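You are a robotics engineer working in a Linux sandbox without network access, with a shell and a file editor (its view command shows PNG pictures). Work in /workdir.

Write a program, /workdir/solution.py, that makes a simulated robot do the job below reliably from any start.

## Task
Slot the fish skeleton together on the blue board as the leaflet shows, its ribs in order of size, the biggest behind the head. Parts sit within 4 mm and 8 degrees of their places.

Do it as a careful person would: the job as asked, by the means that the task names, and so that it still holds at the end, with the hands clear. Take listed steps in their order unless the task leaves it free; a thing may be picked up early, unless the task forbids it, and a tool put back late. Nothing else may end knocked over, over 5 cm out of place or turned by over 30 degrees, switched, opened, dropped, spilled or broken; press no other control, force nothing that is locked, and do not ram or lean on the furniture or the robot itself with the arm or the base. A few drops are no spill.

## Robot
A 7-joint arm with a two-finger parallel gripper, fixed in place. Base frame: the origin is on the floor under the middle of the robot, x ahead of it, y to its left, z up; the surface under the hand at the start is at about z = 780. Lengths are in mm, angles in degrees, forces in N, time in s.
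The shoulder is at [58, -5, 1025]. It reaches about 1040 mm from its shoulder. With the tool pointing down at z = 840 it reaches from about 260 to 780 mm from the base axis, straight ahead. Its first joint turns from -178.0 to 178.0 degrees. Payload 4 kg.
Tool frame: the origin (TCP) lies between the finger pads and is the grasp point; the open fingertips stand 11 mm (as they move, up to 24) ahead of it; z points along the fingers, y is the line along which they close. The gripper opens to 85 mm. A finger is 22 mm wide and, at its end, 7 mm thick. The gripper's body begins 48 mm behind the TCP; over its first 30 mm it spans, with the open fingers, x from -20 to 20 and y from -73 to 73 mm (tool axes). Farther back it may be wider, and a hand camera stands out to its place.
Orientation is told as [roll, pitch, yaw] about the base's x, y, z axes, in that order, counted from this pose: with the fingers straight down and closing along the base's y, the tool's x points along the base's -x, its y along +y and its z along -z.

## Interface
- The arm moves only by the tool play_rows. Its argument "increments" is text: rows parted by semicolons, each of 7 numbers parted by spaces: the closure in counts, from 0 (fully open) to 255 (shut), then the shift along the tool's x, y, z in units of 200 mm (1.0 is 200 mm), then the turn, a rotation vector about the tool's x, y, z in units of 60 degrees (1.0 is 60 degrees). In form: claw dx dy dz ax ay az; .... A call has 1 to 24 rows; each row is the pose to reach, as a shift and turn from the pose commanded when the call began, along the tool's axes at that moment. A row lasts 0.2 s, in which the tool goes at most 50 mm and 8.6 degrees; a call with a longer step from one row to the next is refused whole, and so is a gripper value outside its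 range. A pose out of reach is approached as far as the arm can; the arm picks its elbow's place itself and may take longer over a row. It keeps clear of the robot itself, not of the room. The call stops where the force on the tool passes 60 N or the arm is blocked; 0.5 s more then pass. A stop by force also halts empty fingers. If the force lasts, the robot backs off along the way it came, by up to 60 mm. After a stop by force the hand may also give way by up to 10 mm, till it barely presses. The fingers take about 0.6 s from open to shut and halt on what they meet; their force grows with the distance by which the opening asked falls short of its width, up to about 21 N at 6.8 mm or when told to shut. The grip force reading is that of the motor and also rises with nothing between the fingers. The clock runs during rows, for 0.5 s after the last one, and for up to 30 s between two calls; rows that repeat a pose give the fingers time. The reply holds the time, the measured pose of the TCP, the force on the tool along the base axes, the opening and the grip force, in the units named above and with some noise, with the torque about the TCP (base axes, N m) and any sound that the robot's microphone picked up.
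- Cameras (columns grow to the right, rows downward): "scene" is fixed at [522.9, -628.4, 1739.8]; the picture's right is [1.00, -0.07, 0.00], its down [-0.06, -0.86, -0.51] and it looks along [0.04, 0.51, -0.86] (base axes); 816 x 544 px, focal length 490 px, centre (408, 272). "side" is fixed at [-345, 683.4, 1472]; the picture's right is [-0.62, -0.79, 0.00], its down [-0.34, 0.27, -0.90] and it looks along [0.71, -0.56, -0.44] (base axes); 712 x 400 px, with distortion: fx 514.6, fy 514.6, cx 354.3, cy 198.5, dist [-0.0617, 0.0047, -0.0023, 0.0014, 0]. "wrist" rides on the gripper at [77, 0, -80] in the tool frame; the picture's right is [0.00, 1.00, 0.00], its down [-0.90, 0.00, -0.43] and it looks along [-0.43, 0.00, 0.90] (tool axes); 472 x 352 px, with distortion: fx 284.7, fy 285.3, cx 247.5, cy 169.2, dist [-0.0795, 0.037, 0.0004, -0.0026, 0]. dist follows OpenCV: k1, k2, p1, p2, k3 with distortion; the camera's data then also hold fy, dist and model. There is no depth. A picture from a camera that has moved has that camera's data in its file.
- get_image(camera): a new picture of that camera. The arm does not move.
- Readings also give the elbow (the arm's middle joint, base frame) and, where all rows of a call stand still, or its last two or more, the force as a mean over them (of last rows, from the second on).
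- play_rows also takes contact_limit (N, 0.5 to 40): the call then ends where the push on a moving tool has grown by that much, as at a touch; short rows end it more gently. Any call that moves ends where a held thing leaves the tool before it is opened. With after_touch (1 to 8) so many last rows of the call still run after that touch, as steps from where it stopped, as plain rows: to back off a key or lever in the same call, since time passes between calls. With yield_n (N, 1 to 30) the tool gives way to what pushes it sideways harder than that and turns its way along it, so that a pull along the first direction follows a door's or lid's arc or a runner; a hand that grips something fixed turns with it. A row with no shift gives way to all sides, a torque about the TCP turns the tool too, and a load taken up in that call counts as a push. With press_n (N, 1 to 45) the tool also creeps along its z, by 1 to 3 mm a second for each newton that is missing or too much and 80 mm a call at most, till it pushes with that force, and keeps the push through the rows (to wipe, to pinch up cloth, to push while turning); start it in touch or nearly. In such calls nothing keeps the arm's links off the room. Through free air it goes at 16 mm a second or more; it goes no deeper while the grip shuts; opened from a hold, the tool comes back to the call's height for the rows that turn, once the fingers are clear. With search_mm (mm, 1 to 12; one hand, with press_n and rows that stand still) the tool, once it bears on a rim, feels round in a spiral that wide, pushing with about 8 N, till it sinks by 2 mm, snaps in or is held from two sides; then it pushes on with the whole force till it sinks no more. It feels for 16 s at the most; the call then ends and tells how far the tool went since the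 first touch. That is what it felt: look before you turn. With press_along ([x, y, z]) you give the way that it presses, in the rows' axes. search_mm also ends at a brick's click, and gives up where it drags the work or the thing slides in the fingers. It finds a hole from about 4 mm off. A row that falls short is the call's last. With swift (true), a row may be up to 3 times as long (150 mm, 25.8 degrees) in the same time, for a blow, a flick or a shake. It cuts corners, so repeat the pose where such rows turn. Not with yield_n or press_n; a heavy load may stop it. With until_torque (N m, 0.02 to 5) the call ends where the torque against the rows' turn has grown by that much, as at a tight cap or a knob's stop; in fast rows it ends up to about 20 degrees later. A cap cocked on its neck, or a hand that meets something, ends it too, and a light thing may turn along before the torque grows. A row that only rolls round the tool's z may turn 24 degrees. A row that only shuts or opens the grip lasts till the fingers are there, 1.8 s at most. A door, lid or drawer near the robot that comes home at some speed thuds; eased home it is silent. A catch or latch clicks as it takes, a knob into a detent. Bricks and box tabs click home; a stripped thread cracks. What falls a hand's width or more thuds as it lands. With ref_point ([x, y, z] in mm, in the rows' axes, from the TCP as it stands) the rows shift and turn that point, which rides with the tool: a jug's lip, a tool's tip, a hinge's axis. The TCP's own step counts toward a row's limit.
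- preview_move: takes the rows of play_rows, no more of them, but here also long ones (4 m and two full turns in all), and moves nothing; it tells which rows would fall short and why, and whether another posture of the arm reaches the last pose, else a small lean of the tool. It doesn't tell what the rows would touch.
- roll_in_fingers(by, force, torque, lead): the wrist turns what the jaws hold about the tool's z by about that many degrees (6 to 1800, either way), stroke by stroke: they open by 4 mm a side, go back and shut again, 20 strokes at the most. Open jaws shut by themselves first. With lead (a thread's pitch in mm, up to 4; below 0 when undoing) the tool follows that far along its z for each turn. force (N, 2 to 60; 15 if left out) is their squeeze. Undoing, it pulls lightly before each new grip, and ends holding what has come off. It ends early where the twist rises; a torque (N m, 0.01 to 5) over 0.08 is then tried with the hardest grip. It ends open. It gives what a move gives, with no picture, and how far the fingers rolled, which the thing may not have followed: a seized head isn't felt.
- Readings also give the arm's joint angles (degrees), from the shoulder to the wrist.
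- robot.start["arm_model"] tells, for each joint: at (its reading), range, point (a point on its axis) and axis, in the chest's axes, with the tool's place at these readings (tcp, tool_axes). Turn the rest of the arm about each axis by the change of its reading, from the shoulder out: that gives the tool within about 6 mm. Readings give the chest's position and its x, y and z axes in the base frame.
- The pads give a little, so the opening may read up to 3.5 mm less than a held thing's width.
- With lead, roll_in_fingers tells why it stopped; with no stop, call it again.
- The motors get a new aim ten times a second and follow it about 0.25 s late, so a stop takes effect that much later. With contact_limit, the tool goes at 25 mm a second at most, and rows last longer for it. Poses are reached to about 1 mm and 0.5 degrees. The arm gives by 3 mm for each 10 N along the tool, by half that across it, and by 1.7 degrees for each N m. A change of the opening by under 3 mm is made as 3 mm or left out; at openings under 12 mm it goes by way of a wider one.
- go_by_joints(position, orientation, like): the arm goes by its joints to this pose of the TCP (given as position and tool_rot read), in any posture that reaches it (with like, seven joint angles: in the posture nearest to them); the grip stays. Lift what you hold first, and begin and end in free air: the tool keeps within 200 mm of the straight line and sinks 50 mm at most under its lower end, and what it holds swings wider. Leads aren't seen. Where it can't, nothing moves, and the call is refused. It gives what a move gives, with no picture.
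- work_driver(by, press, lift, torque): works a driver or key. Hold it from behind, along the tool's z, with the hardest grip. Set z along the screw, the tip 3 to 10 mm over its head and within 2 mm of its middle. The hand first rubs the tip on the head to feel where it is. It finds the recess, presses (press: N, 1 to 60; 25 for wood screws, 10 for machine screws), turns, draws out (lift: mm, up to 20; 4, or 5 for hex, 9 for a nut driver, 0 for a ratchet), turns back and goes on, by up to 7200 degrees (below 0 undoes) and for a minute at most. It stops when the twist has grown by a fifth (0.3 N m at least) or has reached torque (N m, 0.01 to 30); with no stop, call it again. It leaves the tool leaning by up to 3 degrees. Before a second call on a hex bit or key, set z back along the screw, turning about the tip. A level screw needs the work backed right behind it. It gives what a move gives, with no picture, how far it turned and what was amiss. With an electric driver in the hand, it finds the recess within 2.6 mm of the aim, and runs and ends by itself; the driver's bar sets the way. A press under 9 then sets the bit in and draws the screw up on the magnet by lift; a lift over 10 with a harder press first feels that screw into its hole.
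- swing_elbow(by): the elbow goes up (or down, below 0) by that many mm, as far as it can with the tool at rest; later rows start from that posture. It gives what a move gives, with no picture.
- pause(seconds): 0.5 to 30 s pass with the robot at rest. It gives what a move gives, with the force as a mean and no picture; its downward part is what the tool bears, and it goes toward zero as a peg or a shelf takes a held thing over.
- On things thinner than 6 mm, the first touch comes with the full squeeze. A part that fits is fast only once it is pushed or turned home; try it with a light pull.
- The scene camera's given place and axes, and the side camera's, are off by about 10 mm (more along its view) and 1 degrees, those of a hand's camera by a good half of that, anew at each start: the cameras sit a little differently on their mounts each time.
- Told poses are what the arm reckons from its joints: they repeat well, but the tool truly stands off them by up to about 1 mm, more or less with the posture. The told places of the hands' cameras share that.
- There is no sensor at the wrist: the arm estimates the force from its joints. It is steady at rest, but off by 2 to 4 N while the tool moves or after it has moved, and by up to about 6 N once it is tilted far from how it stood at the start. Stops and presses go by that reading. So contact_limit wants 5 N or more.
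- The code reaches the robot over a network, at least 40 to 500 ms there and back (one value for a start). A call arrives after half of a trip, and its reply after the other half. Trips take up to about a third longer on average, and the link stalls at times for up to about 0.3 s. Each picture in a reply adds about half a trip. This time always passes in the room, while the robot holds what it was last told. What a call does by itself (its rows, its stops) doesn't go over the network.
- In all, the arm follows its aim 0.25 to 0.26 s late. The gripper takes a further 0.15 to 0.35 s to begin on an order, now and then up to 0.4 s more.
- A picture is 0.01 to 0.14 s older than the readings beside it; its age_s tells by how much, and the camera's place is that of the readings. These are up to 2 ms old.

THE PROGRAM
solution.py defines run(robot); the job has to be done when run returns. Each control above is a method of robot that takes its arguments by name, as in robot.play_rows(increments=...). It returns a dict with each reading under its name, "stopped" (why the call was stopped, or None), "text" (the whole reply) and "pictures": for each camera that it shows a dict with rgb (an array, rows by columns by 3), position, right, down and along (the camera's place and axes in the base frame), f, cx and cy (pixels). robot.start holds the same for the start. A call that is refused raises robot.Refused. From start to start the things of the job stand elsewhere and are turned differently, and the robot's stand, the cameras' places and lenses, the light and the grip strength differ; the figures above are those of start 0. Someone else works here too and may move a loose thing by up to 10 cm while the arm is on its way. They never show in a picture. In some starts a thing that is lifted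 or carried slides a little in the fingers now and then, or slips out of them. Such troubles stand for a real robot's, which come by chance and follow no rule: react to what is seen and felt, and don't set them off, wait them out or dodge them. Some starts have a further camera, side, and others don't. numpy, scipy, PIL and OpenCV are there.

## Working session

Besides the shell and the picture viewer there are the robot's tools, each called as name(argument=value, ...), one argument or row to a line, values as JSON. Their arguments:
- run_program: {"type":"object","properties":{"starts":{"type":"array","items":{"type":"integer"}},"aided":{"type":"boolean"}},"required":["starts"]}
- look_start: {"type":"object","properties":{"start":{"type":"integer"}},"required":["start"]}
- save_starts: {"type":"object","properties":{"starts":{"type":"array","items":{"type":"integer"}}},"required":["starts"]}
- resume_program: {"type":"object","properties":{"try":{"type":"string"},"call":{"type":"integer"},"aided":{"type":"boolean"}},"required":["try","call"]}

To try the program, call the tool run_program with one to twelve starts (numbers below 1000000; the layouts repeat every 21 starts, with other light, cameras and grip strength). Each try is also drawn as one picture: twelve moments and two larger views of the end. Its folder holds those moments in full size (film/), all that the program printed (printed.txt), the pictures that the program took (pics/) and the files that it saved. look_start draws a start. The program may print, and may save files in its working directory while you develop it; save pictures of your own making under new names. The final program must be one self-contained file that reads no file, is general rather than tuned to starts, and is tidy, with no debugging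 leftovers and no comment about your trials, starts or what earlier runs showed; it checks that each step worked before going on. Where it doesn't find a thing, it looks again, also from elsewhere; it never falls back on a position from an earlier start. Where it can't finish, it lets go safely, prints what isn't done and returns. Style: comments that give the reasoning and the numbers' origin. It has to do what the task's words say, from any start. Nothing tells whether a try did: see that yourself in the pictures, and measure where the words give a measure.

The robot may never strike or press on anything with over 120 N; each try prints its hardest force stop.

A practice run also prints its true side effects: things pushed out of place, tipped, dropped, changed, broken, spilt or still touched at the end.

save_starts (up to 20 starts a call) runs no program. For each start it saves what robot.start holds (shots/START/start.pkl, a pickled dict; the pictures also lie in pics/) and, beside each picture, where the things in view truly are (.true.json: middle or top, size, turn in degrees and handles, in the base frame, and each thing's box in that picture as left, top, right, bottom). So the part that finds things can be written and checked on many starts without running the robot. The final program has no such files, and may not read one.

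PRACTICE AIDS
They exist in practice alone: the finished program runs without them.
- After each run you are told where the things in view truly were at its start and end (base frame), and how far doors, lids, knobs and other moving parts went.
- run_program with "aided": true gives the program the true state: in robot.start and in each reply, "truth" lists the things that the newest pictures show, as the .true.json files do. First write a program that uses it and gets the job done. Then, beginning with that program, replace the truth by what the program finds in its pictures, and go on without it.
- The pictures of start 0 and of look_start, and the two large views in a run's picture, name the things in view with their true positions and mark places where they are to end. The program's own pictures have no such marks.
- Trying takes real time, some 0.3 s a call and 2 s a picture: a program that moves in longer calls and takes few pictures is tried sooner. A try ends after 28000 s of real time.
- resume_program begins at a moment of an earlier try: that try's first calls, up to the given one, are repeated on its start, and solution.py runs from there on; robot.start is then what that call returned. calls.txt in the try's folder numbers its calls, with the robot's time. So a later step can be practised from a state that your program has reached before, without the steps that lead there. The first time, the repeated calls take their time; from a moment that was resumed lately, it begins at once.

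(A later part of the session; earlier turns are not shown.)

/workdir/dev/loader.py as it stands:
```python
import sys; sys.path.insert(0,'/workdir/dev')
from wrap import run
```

run_program(
  starts=[300,301,302,303,304,305,306,307,308,309,310,311],
)

```text
start 300: the program ran to its end; ended at 983 s after 421 calls; force stops 0; side effects: none; picture: runs/033_start300/film.png
truly, at the start (base frame, mm): fish backbone middle [764.0, -70.0, 838.0], turned -79.0 degrees; fish rib middle [504.0, 287.0, 833.0], turned -70.0 degrees; fish rib middle [518.0, 252.0, 855.0], turned -70.0 degrees; fish rib middle [531.0, 216.0, 819.0], turned -70.0 degrees; fish rib middle [544.0, 180.0, 842.0], turned -70.0 degrees; fish rib middle [557.0, 145.0, 828.0], turned -70.0 degrees; forked prop middle [592.0, 287.0, 829.0], turned -70.0 degrees; plywood seaweed middle [622.0, 207.0, 821.0], turned -70.0 degrees; fish rib middle [471.0, -410.0, 846.0], turned -62.0 degrees; fish rib middle [489.0, -444.0, 823.0], turned -62.0 degrees; fish rib middle [507.0, -477.0, 851.0], turned -62.0 degrees; fish rib middle [525.0, -510.0, 837.0], turned -62.0 degrees; forked prop middle [549.0, -382.0, 829.0], turned -62.0 degrees; plywood seaweed middle [589.0, -456.0, 821.0], turned -62.0 degrees; slotted block middle [526.0, -445.0, 789.0], turned -62.0 degrees; blue display board middle [582.0, -100.0, 789.0], turned -90.0 degrees
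truly, at the end (base frame, mm): fish backbone middle [581.0, -92.0, 879.0], turned -92.0 degrees; fish rib middle [580.0, -125.0, 878.0], turned -92.0 degrees; fish rib middle [584.0, 10.0, 878.0], turned -92.0 degrees; fish rib middle [578.0, -206.0, 878.0], turned -92.0 degrees; fish rib middle [582.0, -71.0, 878.0], turned -92.0 degrees; fish rib middle [580.0, -152.0, 878.0], turned -91.0 degrees; forked prop middle [586.0, 62.0, 829.0], turned -91.0 degrees; plywood seaweed middle [527.0, -170.0, 821.0], turned 88.0 degrees; fish rib middle [583.0, -44.0, 878.0], turned -92.0 degrees; fish rib middle [579.0, -179.0, 878.0], turned -92.0 degrees; fish rib middle [583.0, -17.0, 878.0], turned -92.0 degrees; fish rib middle [581.0, -98.0, 878.0], turned -92.0 degrees; forked prop middle [577.0, -254.0, 829.0], turned -92.0 degrees; plywood seaweed middle [635.0, -23.0, 821.0], turned -92.0 degrees; blue display board middle [581.0, -96.0, 789.0], turned -92.0 degrees; grooved strip middle [765.0, -74.0, 789.0], turned -79.0 degrees
The skeleton is complete.

start 301: the program ran to its end; ended at 671 s after 322 calls; force stops 0; side effects: none; picture: runs/033_start301/film.png
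truly, at the start (base frame, mm): fish backbone middle [819.0, 59.0, 838.0], turned -90.0 degrees; fish rib middle [536.0, 390.0, 833.0], turned -83.0 degrees; fish rib middle [541.0, 352.0, 855.0], turned -83.0 degrees; fish rib middle [545.0, 315.0, 819.0], turned -83.0 degrees; fish rib middle [550.0, 277.0, 842.0], turned -83.0 degrees; fish rib middle [554.0, 239.0, 828.0], turned -83.0 degrees; forked prop middle [621.0, 369.0, 829.0], turned -83.0 degrees; plywood seaweed middle [631.0, 285.0, 821.0], turned -83.0 degrees; fish rib middle [591.0, -292.0, 846.0], turned -112.0 degrees; fish rib middle [577.0, -327.0, 823.0], turned -112.0 degrees; fish rib middle [563.0, -362.0, 851.0], turned -112.0 degrees; fish rib middle [549.0, -397.0, 837.0], turned -112.0 degrees; forked prop middle [663.0, -333.0, 829.0], turned -112.0 degrees; plywood seaweed middle [631.0, -412.0, 821.0], turned -112.0 degrees; blue display board middle [632.0, 0.0, 789.0], turned -90.0 degrees
truly, at the end (base frame, mm): fish backbone middle [632.0, 4.0, 879.0], turned -90.0 degrees; fish rib middle [632.0, -29.0, 878.0], turned -90.0 degrees; fish rib middle [632.0, 106.0, 878.0], turned -90.0 degrees; fish rib middle [632.0, -110.0, 878.0], turned -90.0 degrees; fish rib middle [632.0, 25.0, 878.0], turned -90.0 degrees; fish rib middle [632.0, -56.0, 878.0], turned -90.0 degrees; forked prop middle [632.0, 158.0, 829.0], turned -90.0 degrees; plywood seaweed middle [580.0, -76.0, 821.0], turned 90.0 degrees; fish rib middle [632.0, 52.0, 878.0], turned -90.0 degrees; fish rib middle [632.0, -83.0, 878.0], turned -90.0 degrees; fish rib middle [632.0, 79.0, 878.0], turned -90.0 degrees; fish rib middle [632.0, -2.0, 878.0], turned -90.0 degrees; forked prop middle [632.0, -158.0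, 829.0], turned -90.0 degrees; plywood seaweed middle [684.0, 74.0, 821.0], turned 90.0 degrees; blue display board middle [632.0, 0.0, 789.0], turned -90.0 degrees; grooved strip middle [822.0, 55.0, 789.0], turned -90.0 degrees
The skeleton is complete.

start 302: the program ran to its end; ended at 1241 s after 525 calls; force stops 0; side effects: none; picture: runs/033_start302/film.png
truly, at the start (base frame, mm): fish backbone middle [724.0, -202.0, 838.0], turned -95.0 degrees; fish rib middle [550.0, 226.0, 833.0], turned -54.0 degrees; fish rib middle [573.0, 195.0, 855.0], turned -54.0 degrees; fish rib middle [595.0, 164.0, 819.0], turned -54.0 degrees; fish rib middle [618.0, 134.0, 842.0], turned -54.0 degrees; fish rib middle [640.0, 103.0, 828.0], turned -54.0 degrees; forked prop middle [634.0, 249.0, 829.0], turned -54.0 degrees; plywood seaweed middle [685.0, 181.0, 821.0], turned -54.0 degrees; fish rib middle [439.0, -511.0, 846.0], turned -78.0 degrees; fish rib middle [447.0, -548.0, 823.0], turned -78.0 degrees; fish rib middle [455.0, -585.0, 851.0], turned -78.0 degrees; fish rib middle [462.0, -622.0, 837.0], turned -78.0 degrees; forked prop middle [522.0, -506.0, 829.0], turned -78.0 degrees; plywood seaweed middle [539.0, -589.0, 821.0], turned -78.0 degrees; blue display board middle [582.0, -200.0, 789.0], turned -90.0 degrees; grooved strip middle [723.0, -206.0, 789.0], turned -95.0 degrees
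truly, at the end (base frame, mm): fish backbone middle [582.0, -195.0, 879.0], turned -91.0 degrees; fish rib middle [582.0, -229.0, 878.0], turned -91.0 degrees; fish rib middle [585.0, -94.0, 878.0], turned -91.0 degrees; fish rib middle [580.0, -309.0, 878.0], turned -91.0 degrees; fish rib middle [583.0, -175.0, 878.0], turned -91.0 degrees; fish rib middle [581.0, -256.0, 878.0], turned -91.0 degrees; forked prop middle [586.0, -42.0, 829.0], turned 89.0 degrees; plywood seaweed middle [529.0, -274.0, 821.0], turned -91.0 degrees; fish rib middle [584.0, -148.0, 878.0], turned -91.0 degrees; fish rib middle [581.0, -282.0, 878.0], turned -91.0 degrees; fish rib middle [584.0, -121.0, 878.0], turned -91.0 degrees; fish rib middle [583.0, -202.0, 878.0], turned -91.0 degrees; forked prop middle [579.0, -358.0, 829.0], turned -91.0 degrees; plywood seaweed middle [636.0, -126.0, 821.0], turned -91.0 degrees; blue display board middle [582.0, -200.0, 789.0], turned -91.0 degrees; grooved strip middle [723.0, -206.0, 789.0], turned -95.0 degrees
The skeleton is complete.

start 303: the program ran to its end; ended at 1215 s after 530 calls; force stops 0; side effects: none; picture: runs/033_start303/film.png
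truly, at the start (base frame, mm): fish backbone middle [763.0, 11.0, 838.0], turned -81.0 degrees; fish rib middle [513.0, 379.0, 833.0], turned -111.0 degrees; fish rib middle [499.0, 344.0, 855.0], turned -111.0 degrees; fish rib middle [486.0, 309.0, 819.0], turned -111.0 degrees; fish rib middle [472.0, 273.0, 842.0], turned -111.0 degrees; fish rib middle [458.0, 238.0, 828.0], turned -111.0 degrees; forked prop middle [578.0, 321.0, 829.0], turned -111.0 degrees; plywood seaweed middle [548.0, 242.0, 821.0], turned -111.0 degrees; fish rib middle [583.0, -381.0, 846.0], turned -56.0 degrees; fish rib middle [604.0, -413.0, 823.0], turned -56.0 degrees; fish rib middle [626.0, -444.0, 851.0], turned -56.0 degrees; fish rib middle [647.0, -475.0, 837.0], turned -56.0 degrees; forked prop middle [657.0, -345.0, 829.0], turned -56.0 degrees; plywood seaweed middle [705.0, -415.0, 821.0], turned -56.0 degrees; slotted block middle [642.0, -410.0, 789.0], turned -56.0 degrees; blue display board middle [582.0, -50.0, 789.0], turned -90.0 degrees
truly, at the end (base frame, mm): fish backbone middle [582.0, -46.0, 879.0], turned -90.0 degrees; fish rib middle [582.0, -79.0, 878.0], turned -90.0 degrees; fish rib middle [583.0, 56.0, 878.0], turned -90.0 degrees; fish rib middle [582.0, -160.0, 878.0], turned -90.0 degrees; fish rib middle [583.0, -25.0, 878.0], turned -90.0 degrees; fish rib middle [582.0, -106.0, 878.0], turned -90.0 degrees; forked prop middle [583.0, 108.0, 829.0], turned -90.0 degrees; plywood seaweed middle [530.0, -125.0, 821.0], turned 90.0 degrees; fish rib middle [582.0, 2.0, 878.0], turned -90.0 degrees; fish rib middle [582.0, -133.0, 878.0], turned -90.0 degrees; fish rib middle [583.0, 29.0, 878.0], turned -90.0 degrees; fish rib middle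 [777.0, -425.0, 796.0], turned -145.0 degrees; forked prop middle [582.0, -208.0, 829.0], turned -90.0 degrees; plywood seaweed middle [634.0, 25.0, 821.0], turned 90.0 degrees; blue display board middle [582.0, -50.0, 789.0], turned -90.0 degrees; grooved strip middle [762.0, 6.0, 789.0], turned -81.0 degrees
Not in place: rib 5.

start 304: the program ran to its end; ended at 734 s after 320 calls; force stops 0; side effects: none; picture: runs/033_start304/film.png
truly, at the start (base frame, mm): fish backbone middle [554.0, -531.0, 838.0], turned -134.0 degrees; fish rib middle [632.0, -73.0, 833.0], turned -130.0 degrees; fish rib middle [607.0, -102.0, 855.0], turned -130.0 degrees; fish rib middle [583.0, -131.0, 819.0], turned -130.0 degrees; fish rib middle [558.0, -160.0, 842.0], turned -130.0 degrees; fish rib middle [534.0, -189.0, 828.0], turned -130.0 degrees; forked prop middle [674.0, -150.0, 829.0], turned -130.0 degrees; plywood seaweed middle [620.0, -215.0, 821.0], turned -130.0 degrees; fish rib middle [117.0, -622.0, 846.0], turned -147.0 degrees; fish rib middle [85.0, -643.0, 823.0], turned -147.0 degrees; fish rib middle [53.0, -663.0, 851.0], turned -147.0 degrees; fish rib middle [21.0, -684.0, 837.0], turned -147.0 degrees; forked prop middle [151.0, -697.0, 829.0], turned -147.0 degrees; plywood seaweed middle [80.0, -744.0, 821.0], turned -147.0 degrees; slotted block middle [607.0, -152.0, 789.0], turned -130.0 degrees
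truly, at the end (base frame, mm): fish backbone middle [415.0, -479.0, 879.0], turned -135.0 degrees; fish rib middle [391.0, -503.0, 878.0], turned -135.0 degrees; fish rib middle [486.0, -408.0, 878.0], turned -135.0 degrees; fish rib middle [334.0, -560.0, 878.0], turned -135.0 degrees; fish rib middle [429.0, -465.0, 878.0], turned -135.0 degrees; fish rib middle [372.0, -522.0, 878.0], turned -135.0 degrees; forked prop middle [523.0, -370.0, 829.0], turned -135.0 degrees; plywood seaweed middle [322.0, -499.0, 821.0], turned 45.0 degrees; fish rib middle [448.0, -446.0, 878.0], turned -135.0 degrees; fish rib middle [353.0, -541.0, 878.0], turned -135.0 degrees; fish rib middle [467.0, -427.0, 878.0], turned -135.0 degrees; fish rib middle [410.0, -484.0, 878.0], turned -135.0 degrees; forked prop middle [300.0, -594.0, 829.0], turned -135.0 degrees; plywood seaweed middle [501.0, -466.0, 821.0], turned -135.0 degrees; blue display board middle [411.0, -482.0, 789.0], turned -135.0 degrees; grooved strip middle [551.0, -534.0, 789.0], turned -134.0 degrees
The skeleton is complete.

start 305: the program ran to its end; ended at 791 s after 320 calls; force stops 0; side effects: none; picture: runs/033_start305/film.png
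truly, at the start (base frame, mm): fish backbone middle [726.0, 23.0, 838.0], turned -83.0 degrees; fish rib middle [550.0, 438.0, 833.0], turned -72.0 degrees; fish rib middle [562.0, 402.0, 855.0], turned -72.0 degrees; fish rib middle [574.0, 366.0, 819.0], turned -72.0 degrees; fish rib middle [585.0, 329.0, 842.0], turned -72.0 degrees; fish rib middle [597.0, 293.0, 828.0], turned -72.0 degrees; forked prop middle [637.0, 434.0, 829.0], turned -72.0 degrees; plywood seaweed middle [664.0, 353.0, 821.0], turned -72.0 degrees; fish rib middle [669.0, -286.0, 846.0], turned -111.0 degrees; fish rib middle [656.0, -321.0, 823.0], turned -111.0 degrees; fish rib middle [642.0, -357.0, 851.0], turned -111.0 degrees; fish rib middle [629.0, -393.0, 837.0], turned -111.0 degrees; forked prop middle [742.0, -326.0, 829.0], turned -111.0 degrees; plywood seaweed middle [712.0, -406.0, 821.0], turned -111.0 degrees; blue display board middle [582.0, 0.0, 789.0], turned -90.0 degrees; grooved strip middle [726.0, 18.0, 789.0], turned -83.0 degrees
truly, at the end (base frame, mm): fish backbone middle [582.0, 4.0, 879.0], turned -90.0 degrees; fish rib middle [582.0, -29.0, 878.0], turned -90.0 degrees; fish rib middle [582.0, 106.0, 878.0], turned -90.0 degrees; fish rib middle [582.0, -110.0, 878.0], turned -90.0 degrees; fish rib middle [582.0, 25.0, 878.0], turned -90.0 degrees; fish rib middle [582.0, -56.0, 878.0], turned -90.0 degrees; forked prop middle [582.0, -158.0, 829.0], turned -90.0 degrees; plywood seaweed middle [530.0, -75.0, 821.0], turned 90.0 degrees; fish rib middle [582.0, 52.0, 878.0], turned -90.0 degrees; fish rib middle [582.0, -83.0, 878.0], turned -90.0 degrees; fish rib middle [582.0, 79.0, 878.0], turned -90.0 degrees; fish rib middle [582.0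, -2.0, 878.0], turned -90.0 degrees; forked prop middle [582.0, 158.0, 829.0], turned -90.0 degrees; plywood seaweed middle [634.0, 75.0, 821.0], turned -90.0 degrees; blue display board middle [582.0, 0.0, 789.0], turned -90.0 degrees; grooved strip middle [726.0, 18.0, 789.0], turned -83.0 degrees
The skeleton is complete.

start 306: the program ran to its end; ended at 759 s after 323 calls; force stops 0; side effects: none; picture: runs/033_start306/film.png
truly, at the start (base frame, mm): fish backbone middle [758.0, -90.0, 838.0], turned -94.0 degrees; fish rib middle [608.0, 358.0, 833.0], turned -120.0 degrees; fish rib middle [589.0, 325.0, 855.0], turned -120.0 degrees; fish rib middle [570.0, 292.0, 819.0], turned -120.0 degrees; fish rib middle [551.0, 259.0, 842.0], turned -120.0 degrees; fish rib middle [532.0, 227.0, 828.0], turned -120.0 degrees; forked prop middle [663.0, 290.0, 829.0], turned -120.0 degrees; plywood seaweed middle [621.0, 216.0, 821.0], turned -120.0 degrees; fish rib middle [585.0, -392.0, 846.0], turned -128.0 degrees; fish rib middle [562.0, -422.0, 823.0], turned -128.0 degrees; fish rib middle [539.0, -452.0, 851.0], turned -128.0 degrees; fish rib middle [516.0, -482.0, 837.0], turned -128.0 degrees; forked prop middle [643.0, -451.0, 829.0], turned -128.0 degrees; plywood seaweed middle [591.0, -519.0, 821.0], turned -128.0 degrees; slotted block middle [597.0, 276.0, 789.0], turned -120.0 degrees; blue display board middle [582.0, -100.0, 789.0], turned -90.0 degrees
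truly, at the end (base frame, mm): fish backbone middle [584.0, -94.0, 879.0], turned -90.0 degrees; fish rib middle [584.0, -128.0, 878.0], turned -90.0 degrees; fish rib middle [584.0, 7.0, 878.0], turned -90.0 degrees; fish rib middle [584.0, -208.0, 878.0], turned -90.0 degrees; fish rib middle [584.0, -74.0, 878.0], turned -90.0 degrees; fish rib middle [584.0, -155.0, 878.0], turned -90.0 degrees; forked prop middle [584.0, 59.0, 829.0], turned -90.0 degrees; plywood seaweed middle [532.0, -174.0, 821.0], turned 90.0 degrees; fish rib middle [584.0, -47.0, 878.0], turned -90.0 degrees; fish rib middle [584.0, -182.0, 878.0], turned -90.0 degrees; fish rib middle [584.0, -20.0, 878.0], turned -90.0 degrees; fish rib middle [584.0, -101.0, 878.0], turned -90.0 degrees; forked prop middle [584.0, -257.0, 829.0], turned -90.0 degrees; plywood seaweed middle [636.0, -24.0, 821.0], turned -90.0 degrees; blue display board middle [584.0, -99.0, 789.0], turned -90.0 degrees; grooved strip middle [758.0, -95.0, 789.0], turned -94.0 degrees
The skeleton is complete.

start 307: the program ran to its end; ended at 659 s after 330 calls; force stops 0; side effects: none; picture: runs/033_start307/film.png
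truly, at the start (base frame, mm): fish backbone middle [813.0, -120.0, 838.0], turned -103.0 degrees; fish rib middle [561.0, 396.0, 833.0], turned -81.0 degrees; fish rib middle [567.0, 358.0, 855.0], turned -81.0 degrees; fish rib middle [572.0, 320.0, 819.0], turned -81.0 degrees; fish rib middle [578.0, 283.0, 842.0], turned -81.0 degrees; fish rib middle [584.0, 245.0, 828.0], turned -81.0 degrees; forked prop middle [647.0, 378.0, 829.0], turned -81.0 degrees; plywood seaweed middle [660.0, 294.0, 821.0], turned -81.0 degrees; fish rib middle [561.0, -366.0, 846.0], turned -96.0 degrees; fish rib middle [557.0, -404.0, 823.0], turned -96.0 degrees; fish rib middle [554.0, -441.0, 851.0], turned -96.0 degrees; fish rib middle [550.0, -479.0, 837.0], turned -96.0 degrees; forked prop middle [642.0, -386.0, 829.0], turned -96.0 degrees; plywood seaweed middle [633.0, -470.0, 821.0], turned -96.0 degrees; blue display board middle [632.0, -50.0, 789.0], turned -90.0 degrees
truly, at the end (base frame, mm): fish backbone middle [631.0, -46.0, 879.0], turned -90.0 degrees; fish rib middle [632.0, -79.0, 878.0], turned -90.0 degrees; fish rib middle [632.0, 56.0, 878.0], turned -90.0 degrees; fish rib middle [631.0, -160.0, 878.0], turned -90.0 degrees; fish rib middle [631.0, -25.0, 878.0], turned -90.0 degrees; fish rib middle [631.0, -106.0, 878.0], turned -90.0 degrees; forked prop middle [632.0, 108.0, 829.0], turned -90.0 degrees; plywood seaweed middle [580.0, -125.0, 821.0], turned 90.0 degrees; fish rib middle [632.0, 2.0, 878.0], turned -90.0 degrees; fish rib middle [631.0, -133.0, 878.0], turned -90.0 degrees; fish rib middle [632.0, 29.0, 878.0], turned -90.0 degrees; fish rib middle [632.0, -52.0, 878.0], turned -90.0 degrees; forked prop middle [631.0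, -208.0, 829.0], turned -90.0 degrees; plywood seaweed middle [684.0, 25.0, 821.0], turned 90.0 degrees; blue display board middle [632.0, -50.0, 789.0], turned -90.0 degrees; grooved strip middle [815.0, -124.0, 789.0], turned -103.0 degrees
The skeleton is complete.

start 308: the program ran to its end; ended at 680 s after 348 calls; force stops 0; side effects: none; picture: runs/033_start308/film.png
truly, at the start (base frame, mm): fish backbone middle [769.0, -6.0, 838.0], turned -85.0 degrees; fish rib middle [624.0, 414.0, 833.0], turned -107.0 degrees; fish rib middle [613.0, 378.0, 855.0], turned -107.0 degrees; fish rib middle [602.0, 342.0, 819.0], turned -107.0 degrees; fish rib middle [591.0, 305.0, 842.0], turned -107.0 degrees; fish rib middle [580.0, 269.0, 828.0], turned -107.0 degrees; forked prop middle [693.0, 361.0, 829.0], turned -107.0 degrees; plywood seaweed middle [668.0, 279.0, 821.0], turned -107.0 degrees; fish rib middle [577.0, -300.0, 846.0], turned -90.0 degrees; fish rib middle [577.0, -338.0, 823.0], turned -90.0 degrees; fish rib middle [577.0, -376.0, 851.0], turned -90.0 degrees; fish rib middle [576.0, -414.0, 837.0], turned -90.0 degrees; forked prop middle [659.0, -313.0, 829.0], turned -90.0 degrees; plywood seaweed middle [658.0, -398.0, 821.0], turned -90.0 degrees; slotted block middle [632.0, 332.0, 789.0], turned -107.0 degrees
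truly, at the end (base frame, mm): fish backbone middle [632.0, -47.0, 879.0], turned -90.0 degrees; fish rib middle [632.0, -80.0, 878.0], turned -90.0 degrees; fish rib middle [632.0, 55.0, 878.0], turned -90.0 degrees; fish rib middle [632.0, -161.0, 878.0], turned -90.0 degrees; fish rib middle [632.0, -26.0, 878.0], turned -89.0 degrees; fish rib middle [632.0, -107.0, 878.0], turned -89.0 degrees; forked prop middle [631.0, 107.0, 829.0], turned -90.0 degrees; plywood seaweed middle [579.0, -126.0, 821.0], turned 90.0 degrees; fish rib middle [632.0, 1.0, 878.0], turned -90.0 degrees; fish rib middle [632.0, -134.0, 878.0], turned -90.0 degrees; fish rib middle [632.0, 28.0, 878.0], turned -90.0 degrees; fish rib middle [632.0, -53.0, 878.0], turned -89.0 degrees; forked prop middle [632.0, -209.0, 829.0], turned -90.0 degrees; plywood seaweed middle [683.0, 24.0, 821.0], turned 90.0 degrees; blue display board middle [631.0, -51.0, 789.0], turned -90.0 degrees; grooved strip middle [769.0, -11.0, 789.0], turned -85.0 degrees
The skeleton is complete.

start 309: the program ran to its end; ended at 802 s after 330 calls; force stops 0; side effects: none; picture: runs/033_start309/film.png
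truly, at the start (base frame, mm): fish backbone middle [733.0, -92.0, 838.0], turned -94.0 degrees; fish rib middle [485.0, 337.0, 833.0], turned -88.0 degrees; fish rib middle [486.0, 299.0, 855.0], turned -88.0 degrees; fish rib middle [488.0, 261.0, 819.0], turned -88.0 degrees; fish rib middle [489.0, 223.0, 842.0], turned -88.0 degrees; fish rib middle [490.0, 185.0, 828.0], turned -88.0 degrees; forked prop middle [568.0, 309.0, 829.0], turned -88.0 degrees; plywood seaweed middle [571.0, 224.0, 821.0], turned -88.0 degrees; fish rib middle [546.0, -447.0, 846.0], turned -52.0 degrees; fish rib middle [570.0, -477.0, 823.0], turned -52.0 degrees; fish rib middle [593.0, -507.0, 851.0], turned -52.0 degrees; fish rib middle [617.0, -536.0, 837.0], turned -52.0 degrees; forked prop middle [618.0, -406.0, 829.0], turned -52.0 degrees; plywood seaweed middle [671.0, -472.0, 821.0], turned -52.0 degrees; blue display board middle [582.0, -100.0, 789.0], turned -90.0 degrees; grooved strip middle [732.0, -97.0, 789.0], turned -94.0 degrees
truly, at the end (base frame, mm): fish backbone middle [582.0, -96.0, 879.0], turned -90.0 degrees; fish rib middle [582.0, -130.0, 878.0], turned -90.0 degrees; fish rib middle [582.0, 5.0, 878.0], turned -90.0 degrees; fish rib middle [581.0, -210.0, 878.0], turned -90.0 degrees; fish rib middle [582.0, -76.0, 878.0], turned -90.0 degrees; fish rib middle [582.0, -157.0, 878.0], turned -90.0 degrees; forked prop middle [582.0, 57.0, 829.0], turned -90.0 degrees; plywood seaweed middle [530.0, -176.0, 821.0], turned 90.0 degrees; fish rib middle [582.0, -49.0, 878.0], turned -90.0 degrees; fish rib middle [582.0, -184.0, 878.0], turned -90.0 degrees; fish rib middle [582.0, -22.0, 878.0], turned 90.0 degrees; fish rib middle [582.0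, -103.0, 878.0], turned 90.0 degrees; forked prop middle [582.0, -259.0, 829.0], turned -90.0 degrees; plywood seaweed middle [634.0, -26.0, 821.0], turned -90.0 degrees; blue display board middle [582.0, -100.0, 789.0], turned -90.0 degrees; grooved strip middle [732.0, -97.0, 789.0], turned -94.0 degrees
The skeleton is complete.

start 310: the program ran to its end; ended at 714 s after 319 calls; force stops 0; side effects: none; picture: runs/033_start310/film.png
truly, at the start (base frame, mm): fish backbone middle [803.0, -141.0, 838.0], turned -105.0 degrees; fish rib middle [617.0, 329.0, 833.0], turned -79.0 degrees; fish rib middle [624.0, 291.0, 855.0], turned -79.0 degrees; fish rib middle [631.0, 254.0, 819.0], turned -79.0 degrees; fish rib middle [638.0, 217.0, 842.0], turned -79.0 degrees; fish rib middle [645.0, 179.0, 828.0], turned -79.0 degrees; forked prop middle [704.0, 313.0, 829.0], turned -79.0 degrees; plywood seaweed middle [719.0, 230.0, 821.0], turned -79.0 degrees; fish rib middle [526.0, -377.0, 846.0], turned -109.0 degrees; fish rib middle [513.0, -413.0, 823.0], turned -109.0 degrees; fish rib middle [501.0, -449.0, 851.0], turned -109.0 degrees; fish rib middle [488.0, -485.0, 837.0], turned -109.0 degrees; forked prop middle [599.0, -415.0, 829.0], turned -109.0 degrees; plywood seaweed middle [571.0, -496.0, 821.0], turned -109.0 degrees; slotted block middle [663.0, 260.0, 789.0], turned -79.0 degrees; blue display board middle [632.0, -100.0, 789.0], turned -90.0 degrees
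truly, at the end (base frame, mm): fish backbone middle [632.0, -96.0, 879.0], turned -90.0 degrees; fish rib middle [632.0, -129.0, 878.0], turned -90.0 degrees; fish rib middle [632.0, 6.0, 878.0], turned -90.0 degrees; fish rib middle [632.0, -210.0, 878.0], turned -90.0 degrees; fish rib middle [632.0, -75.0, 878.0], turned -90.0 degrees; fish rib middle [632.0, -156.0, 878.0], turned -90.0 degrees; forked prop middle [631.0, 58.0, 829.0], turned -90.0 degrees; plywood seaweed middle [580.0, -175.0, 821.0], turned 90.0 degrees; fish rib middle [632.0, -48.0, 878.0], turned -90.0 degrees; fish rib middle [632.0, -183.0, 878.0], turned -90.0 degrees; fish rib middle [632.0, -21.0, 878.0], turned -90.0 degrees; fish rib middle [632.0, -102.0, 878.0], turned -89.0 degrees; forked prop middle [632.0, -258.0, 829.0], turned -90.0 degrees; plywood seaweed middle [683.0, -25.0, 821.0], turned -90.0 degrees; blue display board middle [632.0, -100.0, 789.0], turned -90.0 degrees; grooved strip middle [805.0, -147.0, 789.0], turned -105.0 degrees
The skeleton is complete.

start 311: the program ran to its end; ended at 648 s after 326 calls; force stops 0; side effects: none; picture: runs/033_start311/film.png
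truly, at the start (base frame, mm): fish backbone middle [749.0, -156.0, 838.0], turned -97.0 degrees; fish rib middle [586.0, 321.0, 833.0], turned -92.0 degrees; fish rib middle [584.0, 283.0, 855.0], turned -92.0 degrees; fish rib middle [583.0, 245.0, 819.0], turned -92.0 degrees; fish rib middle [582.0, 207.0, 842.0], turned -92.0 degrees; fish rib middle [580.0, 169.0, 828.0], turned -92.0 degrees; forked prop middle [666.0, 287.0, 829.0], turned -92.0 degrees; plywood seaweed middle [664.0, 203.0, 821.0], turned -92.0 degrees; fish rib middle [518.0, -408.0, 846.0], turned -71.0 degrees; fish rib middle [530.0, -444.0, 823.0], turned -71.0 degrees; fish rib middle [543.0, -480.0, 851.0], turned -71.0 degrees; fish rib middle [555.0, -516.0, 837.0], turned -71.0 degrees; forked prop middle [599.0, -393.0, 829.0], turned -71.0 degrees; plywood seaweed middle [627.0, -473.0, 821.0], turned -71.0 degrees; slotted block middle [567.0, -452.0, 789.0], turned -71.0 degrees
truly, at the end (base frame, mm): fish backbone middle [582.0, -95.0, 879.0], turned -90.0 degrees; fish rib middle [582.0, -129.0, 878.0], turned -90.0 degrees; fish rib middle [582.0, 6.0, 878.0], turned -90.0 degrees; fish rib middle [583.0, -210.0, 878.0], turned -90.0 degrees; fish rib middle [582.0, -75.0, 878.0], turned -90.0 degrees; fish rib middle [582.0, -156.0, 878.0], turned -90.0 degrees; forked prop middle [582.0, 58.0, 829.0], turned -90.0 degrees; plywood seaweed middle [530.0, -175.0, 821.0], turned 90.0 degrees; fish rib middle [582.0, -48.0, 878.0], turned -90.0 degrees; fish rib middle [582.0, -183.0, 878.0], turned -90.0 degrees; fish rib middle [582.0, -21.0, 878.0], turned -90.0 degrees; fish rib middle [583.0, -102.0, 878.0], turned -90.0 degrees; forked prop middle [582.0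, -258.0, 829.0], turned -90.0 degrees; plywood seaweed middle [634.0, -26.0, 821.0], turned -90.0 degrees; blue display board middle [582.0, -100.0, 789.0], turned -90.0 degrees; grooved strip middle [748.0, -160.0, 789.0], turned -97.0 degrees
The skeleton is complete.
```

```bash
cd /workdir; cmp solution.py solution_v4.py && echo same; cat runs/033_start303/printed.txt | tail -5; grep -n "left the tool\|thud\|stopped" runs/033_start303/calls.txt | cut -c1-200 | head -20; head -3 runs/033_start303/calls.txt | cut -c1-200; ls runs/033_start303
```

```text
same
Not in place: rib 5.
1 1.2 s play_rows
2 8.8 s go_by_joints
3 12.0 s play_rows
calls.txt
film
film.png
pics
printed.txt
solution.py
```

View /workdir/runs/033_start303/film.png

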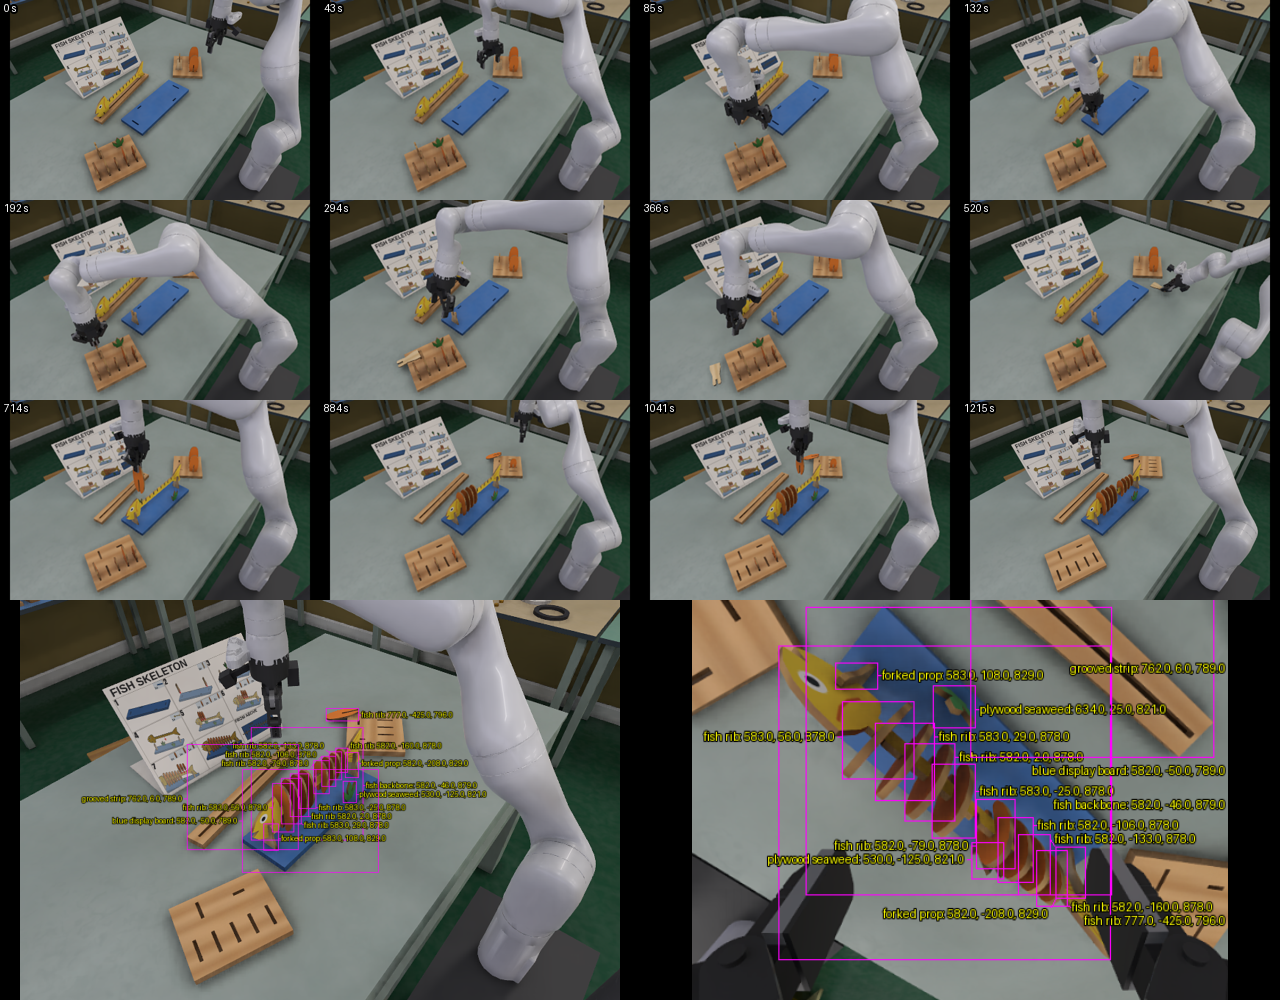

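```bash
cd /workdir && echo '{}' > dev/inject.json && cp dev/loader.py solution.py
```

```text
(no output)
```

run_program(
  starts=[303],
  aided=true,
)

```text
start 303: the program ran to its end; ended at 875 s after 411 calls; force stops 0; side effects: none; picture: runs/034_start303/film.png
truly, at the start (base frame, mm): fish backbone middle [763.0, 11.0, 838.0], turned -81.0 degrees; fish rib middle [513.0, 379.0, 833.0], turned -111.0 degrees; fish rib middle [499.0, 344.0, 855.0], turned -111.0 degrees; fish rib middle [486.0, 309.0, 819.0], turned -111.0 degrees; fish rib middle [472.0, 273.0, 842.0], turned -111.0 degrees; fish rib middle [458.0, 238.0, 828.0], turned -111.0 degrees; forked prop middle [578.0, 321.0, 829.0], turned -111.0 degrees; plywood seaweed middle [548.0, 242.0, 821.0], turned -111.0 degrees; fish rib middle [583.0, -381.0, 846.0], turned -56.0 degrees; fish rib middle [604.0, -413.0, 823.0], turned -56.0 degrees; fish rib middle [626.0, -444.0, 851.0], turned -56.0 degrees; fish rib middle [647.0, -475.0, 837.0], turned -56.0 degrees; forked prop middle [657.0, -345.0, 829.0], turned -56.0 degrees; plywood seaweed middle [705.0, -415.0, 821.0], turned -56.0 degrees; slotted block middle [642.0, -410.0, 789.0], turned -56.0 degrees; blue display board middle [582.0, -50.0, 789.0], turned -90.0 degrees
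truly, at the end (base frame, mm): fish backbone middle [583.0, -46.0, 879.0], turned -90.0 degrees; fish rib middle [583.0, -79.0, 878.0], turned -90.0 degrees; fish rib middle [583.0, 56.0, 878.0], turned -90.0 degrees; fish rib middle [582.0, -160.0, 878.0], turned -90.0 degrees; fish rib middle [582.0, -25.0, 878.0], turned -90.0 degrees; fish rib middle [583.0, -106.0, 878.0], turned -90.0 degrees; forked prop middle [582.0, 108.0, 829.0], turned -90.0 degrees; plywood seaweed middle [530.0, -126.0, 821.0], turned 90.0 degrees; fish rib middle [583.0, 2.0, 878.0], turned -90.0 degrees; fish rib middle [583.0, -133.0, 878.0], turned -90.0 degrees; fish rib middle [583.0, 29.0, 878.0], turned -90.0 degrees; fish rib middle [583.0, -52.0, 878.0], turned -90.0 degrees; forked prop middle [582.0, -208.0, 829.0], turned -90.0 degrees; plywood seaweed middle [634.0, 25.0, 821.0], turned 90.0 degrees; blue display board middle [582.0, -50.0, 789.0], turned -90.0 degrees; grooved strip middle [762.0, 6.0, 789.0], turned -81.0 degrees
The skeleton is complete.
```

```bash
cd /workdir && cp solution_v4.py solution.py; grep -E "TROUBLE|FOUND|drag|not found|NOT DONE|TRUTH LEFT fish rib|grip .* edges" runs/034_start303/notes.txt | cut -c1-170 | head -50; ls runs/034_start303/state_* | tr '\n' ' ' | sed 's/runs.034_start303.//g'
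```

```text
[90 192s] TROUBLE it slipped out of the fingers
[105 221s] FOUND seaweed [467.46 -88.22 788.55] [464.02 -92.49 782.66] [-0.57 -0.82 -0.  ] [ 0. -0.  1.] 0.95 (0.93, 0.93, 0.89, 0.83, 0.93, 0.95)
[105 221s] grip seaweed edges [ 0.   -0.74 -0.67] [ 0.   -0.67  0.74] 0 (60.22, 3.40, block of 4 ribs)
[143 312s] TROUBLE the seaweed didn't go home
[164 365s] FOUND seaweed [ 698.31 -247.49  790.16] [ 699.14 -243.28  782.9 ] [-0.  1. -0.] [-0.  0.  1.] 0.98 (0.96, 0.98, 0.98, 0.98, 0.96, 0.98)
[164 365s] grip seaweed edges [ 0.   -0.62 -0.79] [ 0.    0.79 -0.62] 0 (34.00, 3.40, board)
   [248] TRUTH LEFT fish rib 140 at [582.  56. 878.] yaw -90.0 tilt 0 [808.0, 948.0]
   [268] TRUTH LEFT fish rib 131 at [582.  28. 878.] yaw -90.0 tilt 0 [812.0, 943.0]
   [287] TRUTH LEFT fish rib 122 at [582.   2. 878.] yaw -90.0 tilt 0 [817.0, 939.0]
   [306] TRUTH LEFT fish rib 113 at [582. -25. 878.] yaw -90.0 tilt 0 [821.0, 934.0]
   [326] TRUTH LEFT fish rib 104 at [583. -52. 878.] yaw -90.0 tilt 0 [826.0, 930.0]
   [345] TRUTH LEFT fish rib 95 at [583. -79. 878.] yaw -90.0 tilt 0 [830.0, 925.0]
   [364] TRUTH LEFT fish rib 86 at [ 583. -106.  878.] yaw -90.0 tilt 0 [835.0, 921.0]
   [383] TRUTH LEFT fish rib 77 at [ 582. -133.  878.] yaw -90.0 tilt 0 [839.0, 916.0]
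   [402] TRUTH LEFT fish rib 68 at [ 583. -160.  878.] yaw -90.0 tilt 0 [844.0, 912.0]
[411 875s] NOT DONE ()
state_105.pkl state_114.pkl state_144.pkl state_164.pkl state_174.pkl state_197.pkl state_220.pkl state_239.pkl state_258.pkl state_278.pkl state_297.pkl state_316.pkl state_336.pkl state_355.pkl state_374.pkl state_393.pkl state_45.pkl state_70.pkl state_89.pkl 
```

```bash
cd /workdir; cmp solution.py solution_v4.py && echo "solution.py is v4"; awk '$2>835 && $2<1000' runs/033_start303/calls.txt | grep -c . ; awk '$2>835 && $2<990 && $4=="get_image"' runs/033_start303/calls.txt | awk '{printf "%s:%s ",$1,$2}'; echo; tail -32 runs/033_start303/calls.txt | awk '{printf "%s:%s:%s ",$1,$2,substr($4,1,4)}'; echo; cat mont.py | head -20
```

```text
solution.py is v4
66
364:835.5 371:849.6 373:856.8 384:877.5 387:885.9 389:888.9 391:894.0 393:899.2 395:902.2 407:943.7 409:948.8 411:952.9 413:956.9 416:964.7 418:968.9 420:972.8 422:976.7 424:980.8 
499:1151.0:play 500:1153.2:play 501:1157.3:play 502:1157.4:get_ 503:1158.7:play 504:1161.7:play 505:1161.9:get_ 506:1163.2:play 507:1165.6:play 508:1168.5:play 509:1170.2:play 510:1171.6:play 511:1174.5:play 512:1174.6:get_ 513:1176.3:play 514:1176.5:get_ 515:1181.2:play 516:1181.4:get_ 517:1186.5:play 518:1186.6:get_ 519:1191.4:play 520:1191.5:get_ 521:1196.6:play 522:1196.7:get_ 523:1201.5:play 524:1201.7:get_ 525:1206.7:play 526:1206.9:get_ 527:1211.7:play 528:1211.8:get_ 529:1213.2:play 530:1215.0:play 
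import sys
from PIL import Image
out=sys.argv[1]; cols=int(sys.argv[2]); sc=float(sys.argv[3]); fs=sys.argv[4:]
ims=[Image.open(f).convert('RGB') for f in fs]
ims=[i.resize((int(i.width*sc),int(i.height*sc)),Image.LANCZOS) for i in ims]
w=max(i.width for i in ims);h=max(i.height for i in ims)
m=Image.new('RGB',(w*cols,h*((len(ims)+cols-1)//cols)))
for k,i in enumerate(ims): m.paste(i,((k%cols)*w,(k//cols)*h))
m.save(out)
```

```bash
cd /workdir && P=runs/033_start303/pics; python3 mont.py tmp.png 4 0.62 $P/{387,389,391,393,395,407,409,411,413,416,418,420}_wrist.png; awk '$1>=394 && $1<=408' runs/033_start303/calls.txt | awk '{printf "%s:%s:%s ",$1,$2,substr($4,1,4)}'; cat $P/413_wrist.json | head -c 600
```

```text
394:902.0:play 395:902.2:get_ 396:913.0:play 397:914.9:play 398:915.9:play 399:921.9:play 400:923.9:play 401:926.5:play 402:931.9:play 403:937.4:play 404:938.8:play 405:940.7:play 406:943.5:play 407:943.7:get_ 408:948.6:play Traceback (most recent call last):
  File "/workdir/mont.py", line 4, in <module>
    ims=[Image.open(f).convert('RGB') for f in fs]
         ~~~~~~~~~~^^^
    fp = builtins.open(filename, "rb")
FileNotFoundError: [Errno 2] No such file or directory: 'runs/033_start303/pics/387_wrist.png'
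cat: runs/033_start303/pics/413_wrist.json: No such file or directory
```

View /workdir/tmp.png

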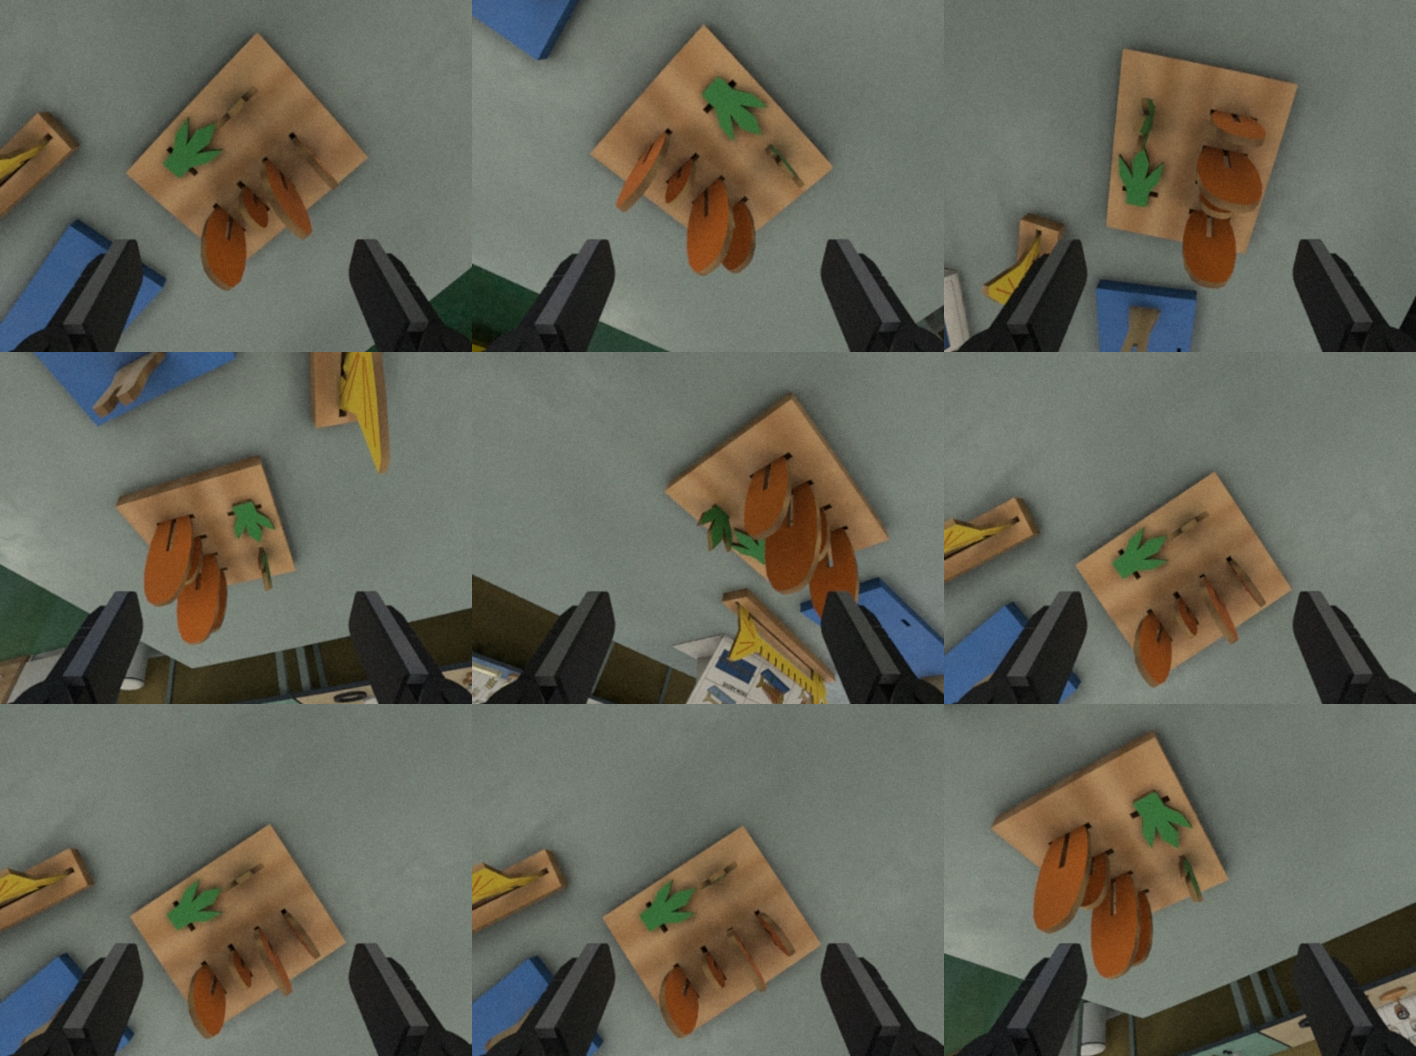

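```bash
cd /workdir && P=runs/033_start303/pics; ls $P | grep png | wc -l; ls $P | grep png | tail -60 | tr '\n' ' '; echo; awk '$4=="get_image"' runs/033_start303/calls.txt | wc -l; ls -la runs/033_start303/film | head -20
```

```text
135
348_wrist.png 352_wrist.png 359_wrist.png 361_wrist.png 368_wrist.png 372_wrist.png 380_wrist.png 382_wrist.png 389_wrist.png 393_wrist.png 400_wrist.png 402_wrist.png 409_wrist.png 412_wrist.png 420_wrist.png 422_wrist.png 433_wrist.png 437_wrist.png 439_wrist.png 441_wrist.png 443_wrist.png 445_wrist.png 458_wrist.png 460_wrist.png 462_wrist.png 464_wrist.png 467_wrist.png 469_wrist.png 471_wrist.png 473_wrist.png 475_wrist.png 480_wrist.png 482_wrist.png 484_wrist.png 486_wrist.png 488_wrist.png 490_wrist.png 497_wrist.png 501_wrist.png 508_wrist.png 510_wrist.png 517_wrist.png 520_wrist.png 528_wrist.png 530_wrist.png 537_wrist.png 540_wrist.png 547_wrist.png 549_wrist.png 557_wrist.png 560_wrist.png 567_wrist.png 569_wrist.png 571_wrist.png 573_wrist.png 575_wrist.png 577_wrist.png 579_wrist.png 581_wrist.png 583_wrist.png 
132
total 2988
drwxr-xr-x 2 agent agent   4096 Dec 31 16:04 .
drwxr-xr-x 4 agent agent   4096 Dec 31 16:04 ..
-rw-r--r-- 1 agent agent 269214 Jan  1  1970 00_0s.png
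-rw-r--r-- 1 agent agent 253858 Jan  1  1970 01_43s.png
-rw-r--r-- 1 agent agent 239361 Jan  1  1970 02_85s.png
-rw-r--r-- 1 agent agent 248963 Jan  1  1970 03_132s.png
-rw-r--r-- 1 agent agent 248520 Jan  1  1970 04_192s.png
-rw-r--r-- 1 agent agent 237134 Jan  1  1970 05_294s.png
-rw-r--r-- 1 agent agent 247388 Jan  1  1970 06_366s.png
-rw-r--r-- 1 agent agent 254595 Jan  1  1970 07_520s.png
-rw-r--r-- 1 agent agent 249422 Jan  1  1970 08_714s.png
-rw-r--r-- 1 agent agent 255660 Jan  1  1970 09_884s.png
-rw-r--r-- 1 agent agent 252939 Jan  1  1970 10_1041s.png
-rw-r--r-- 1 agent agent 274695 Jan  1  1970 11_1215s.png
```

```bash
cd /workdir && P=runs/033_start303/pics; python3 mont.py rib303.png 4 0.62 $P/{437,439,441,443,445,458,460,462,464,467,469,471,473,475,480,482}_wrist.png; tr -d ' \n' < $P/464_wrist.json | head -c 500
```

```text
{"position":[706.6,-396.5,1096.9],"right":[-0.1829,-0.9779,0.1006],"down":[-0.9551,0.2009,0.2178],"along":[-0.2332,-0.0562,-0.9708],"f":284.7,"cx":247.5,"cy":169.2,"fy":285.3,"dist":[-0.0795,0.037,0.0004,-0.0026,0],"model":"radial","age_s":0.023}
```

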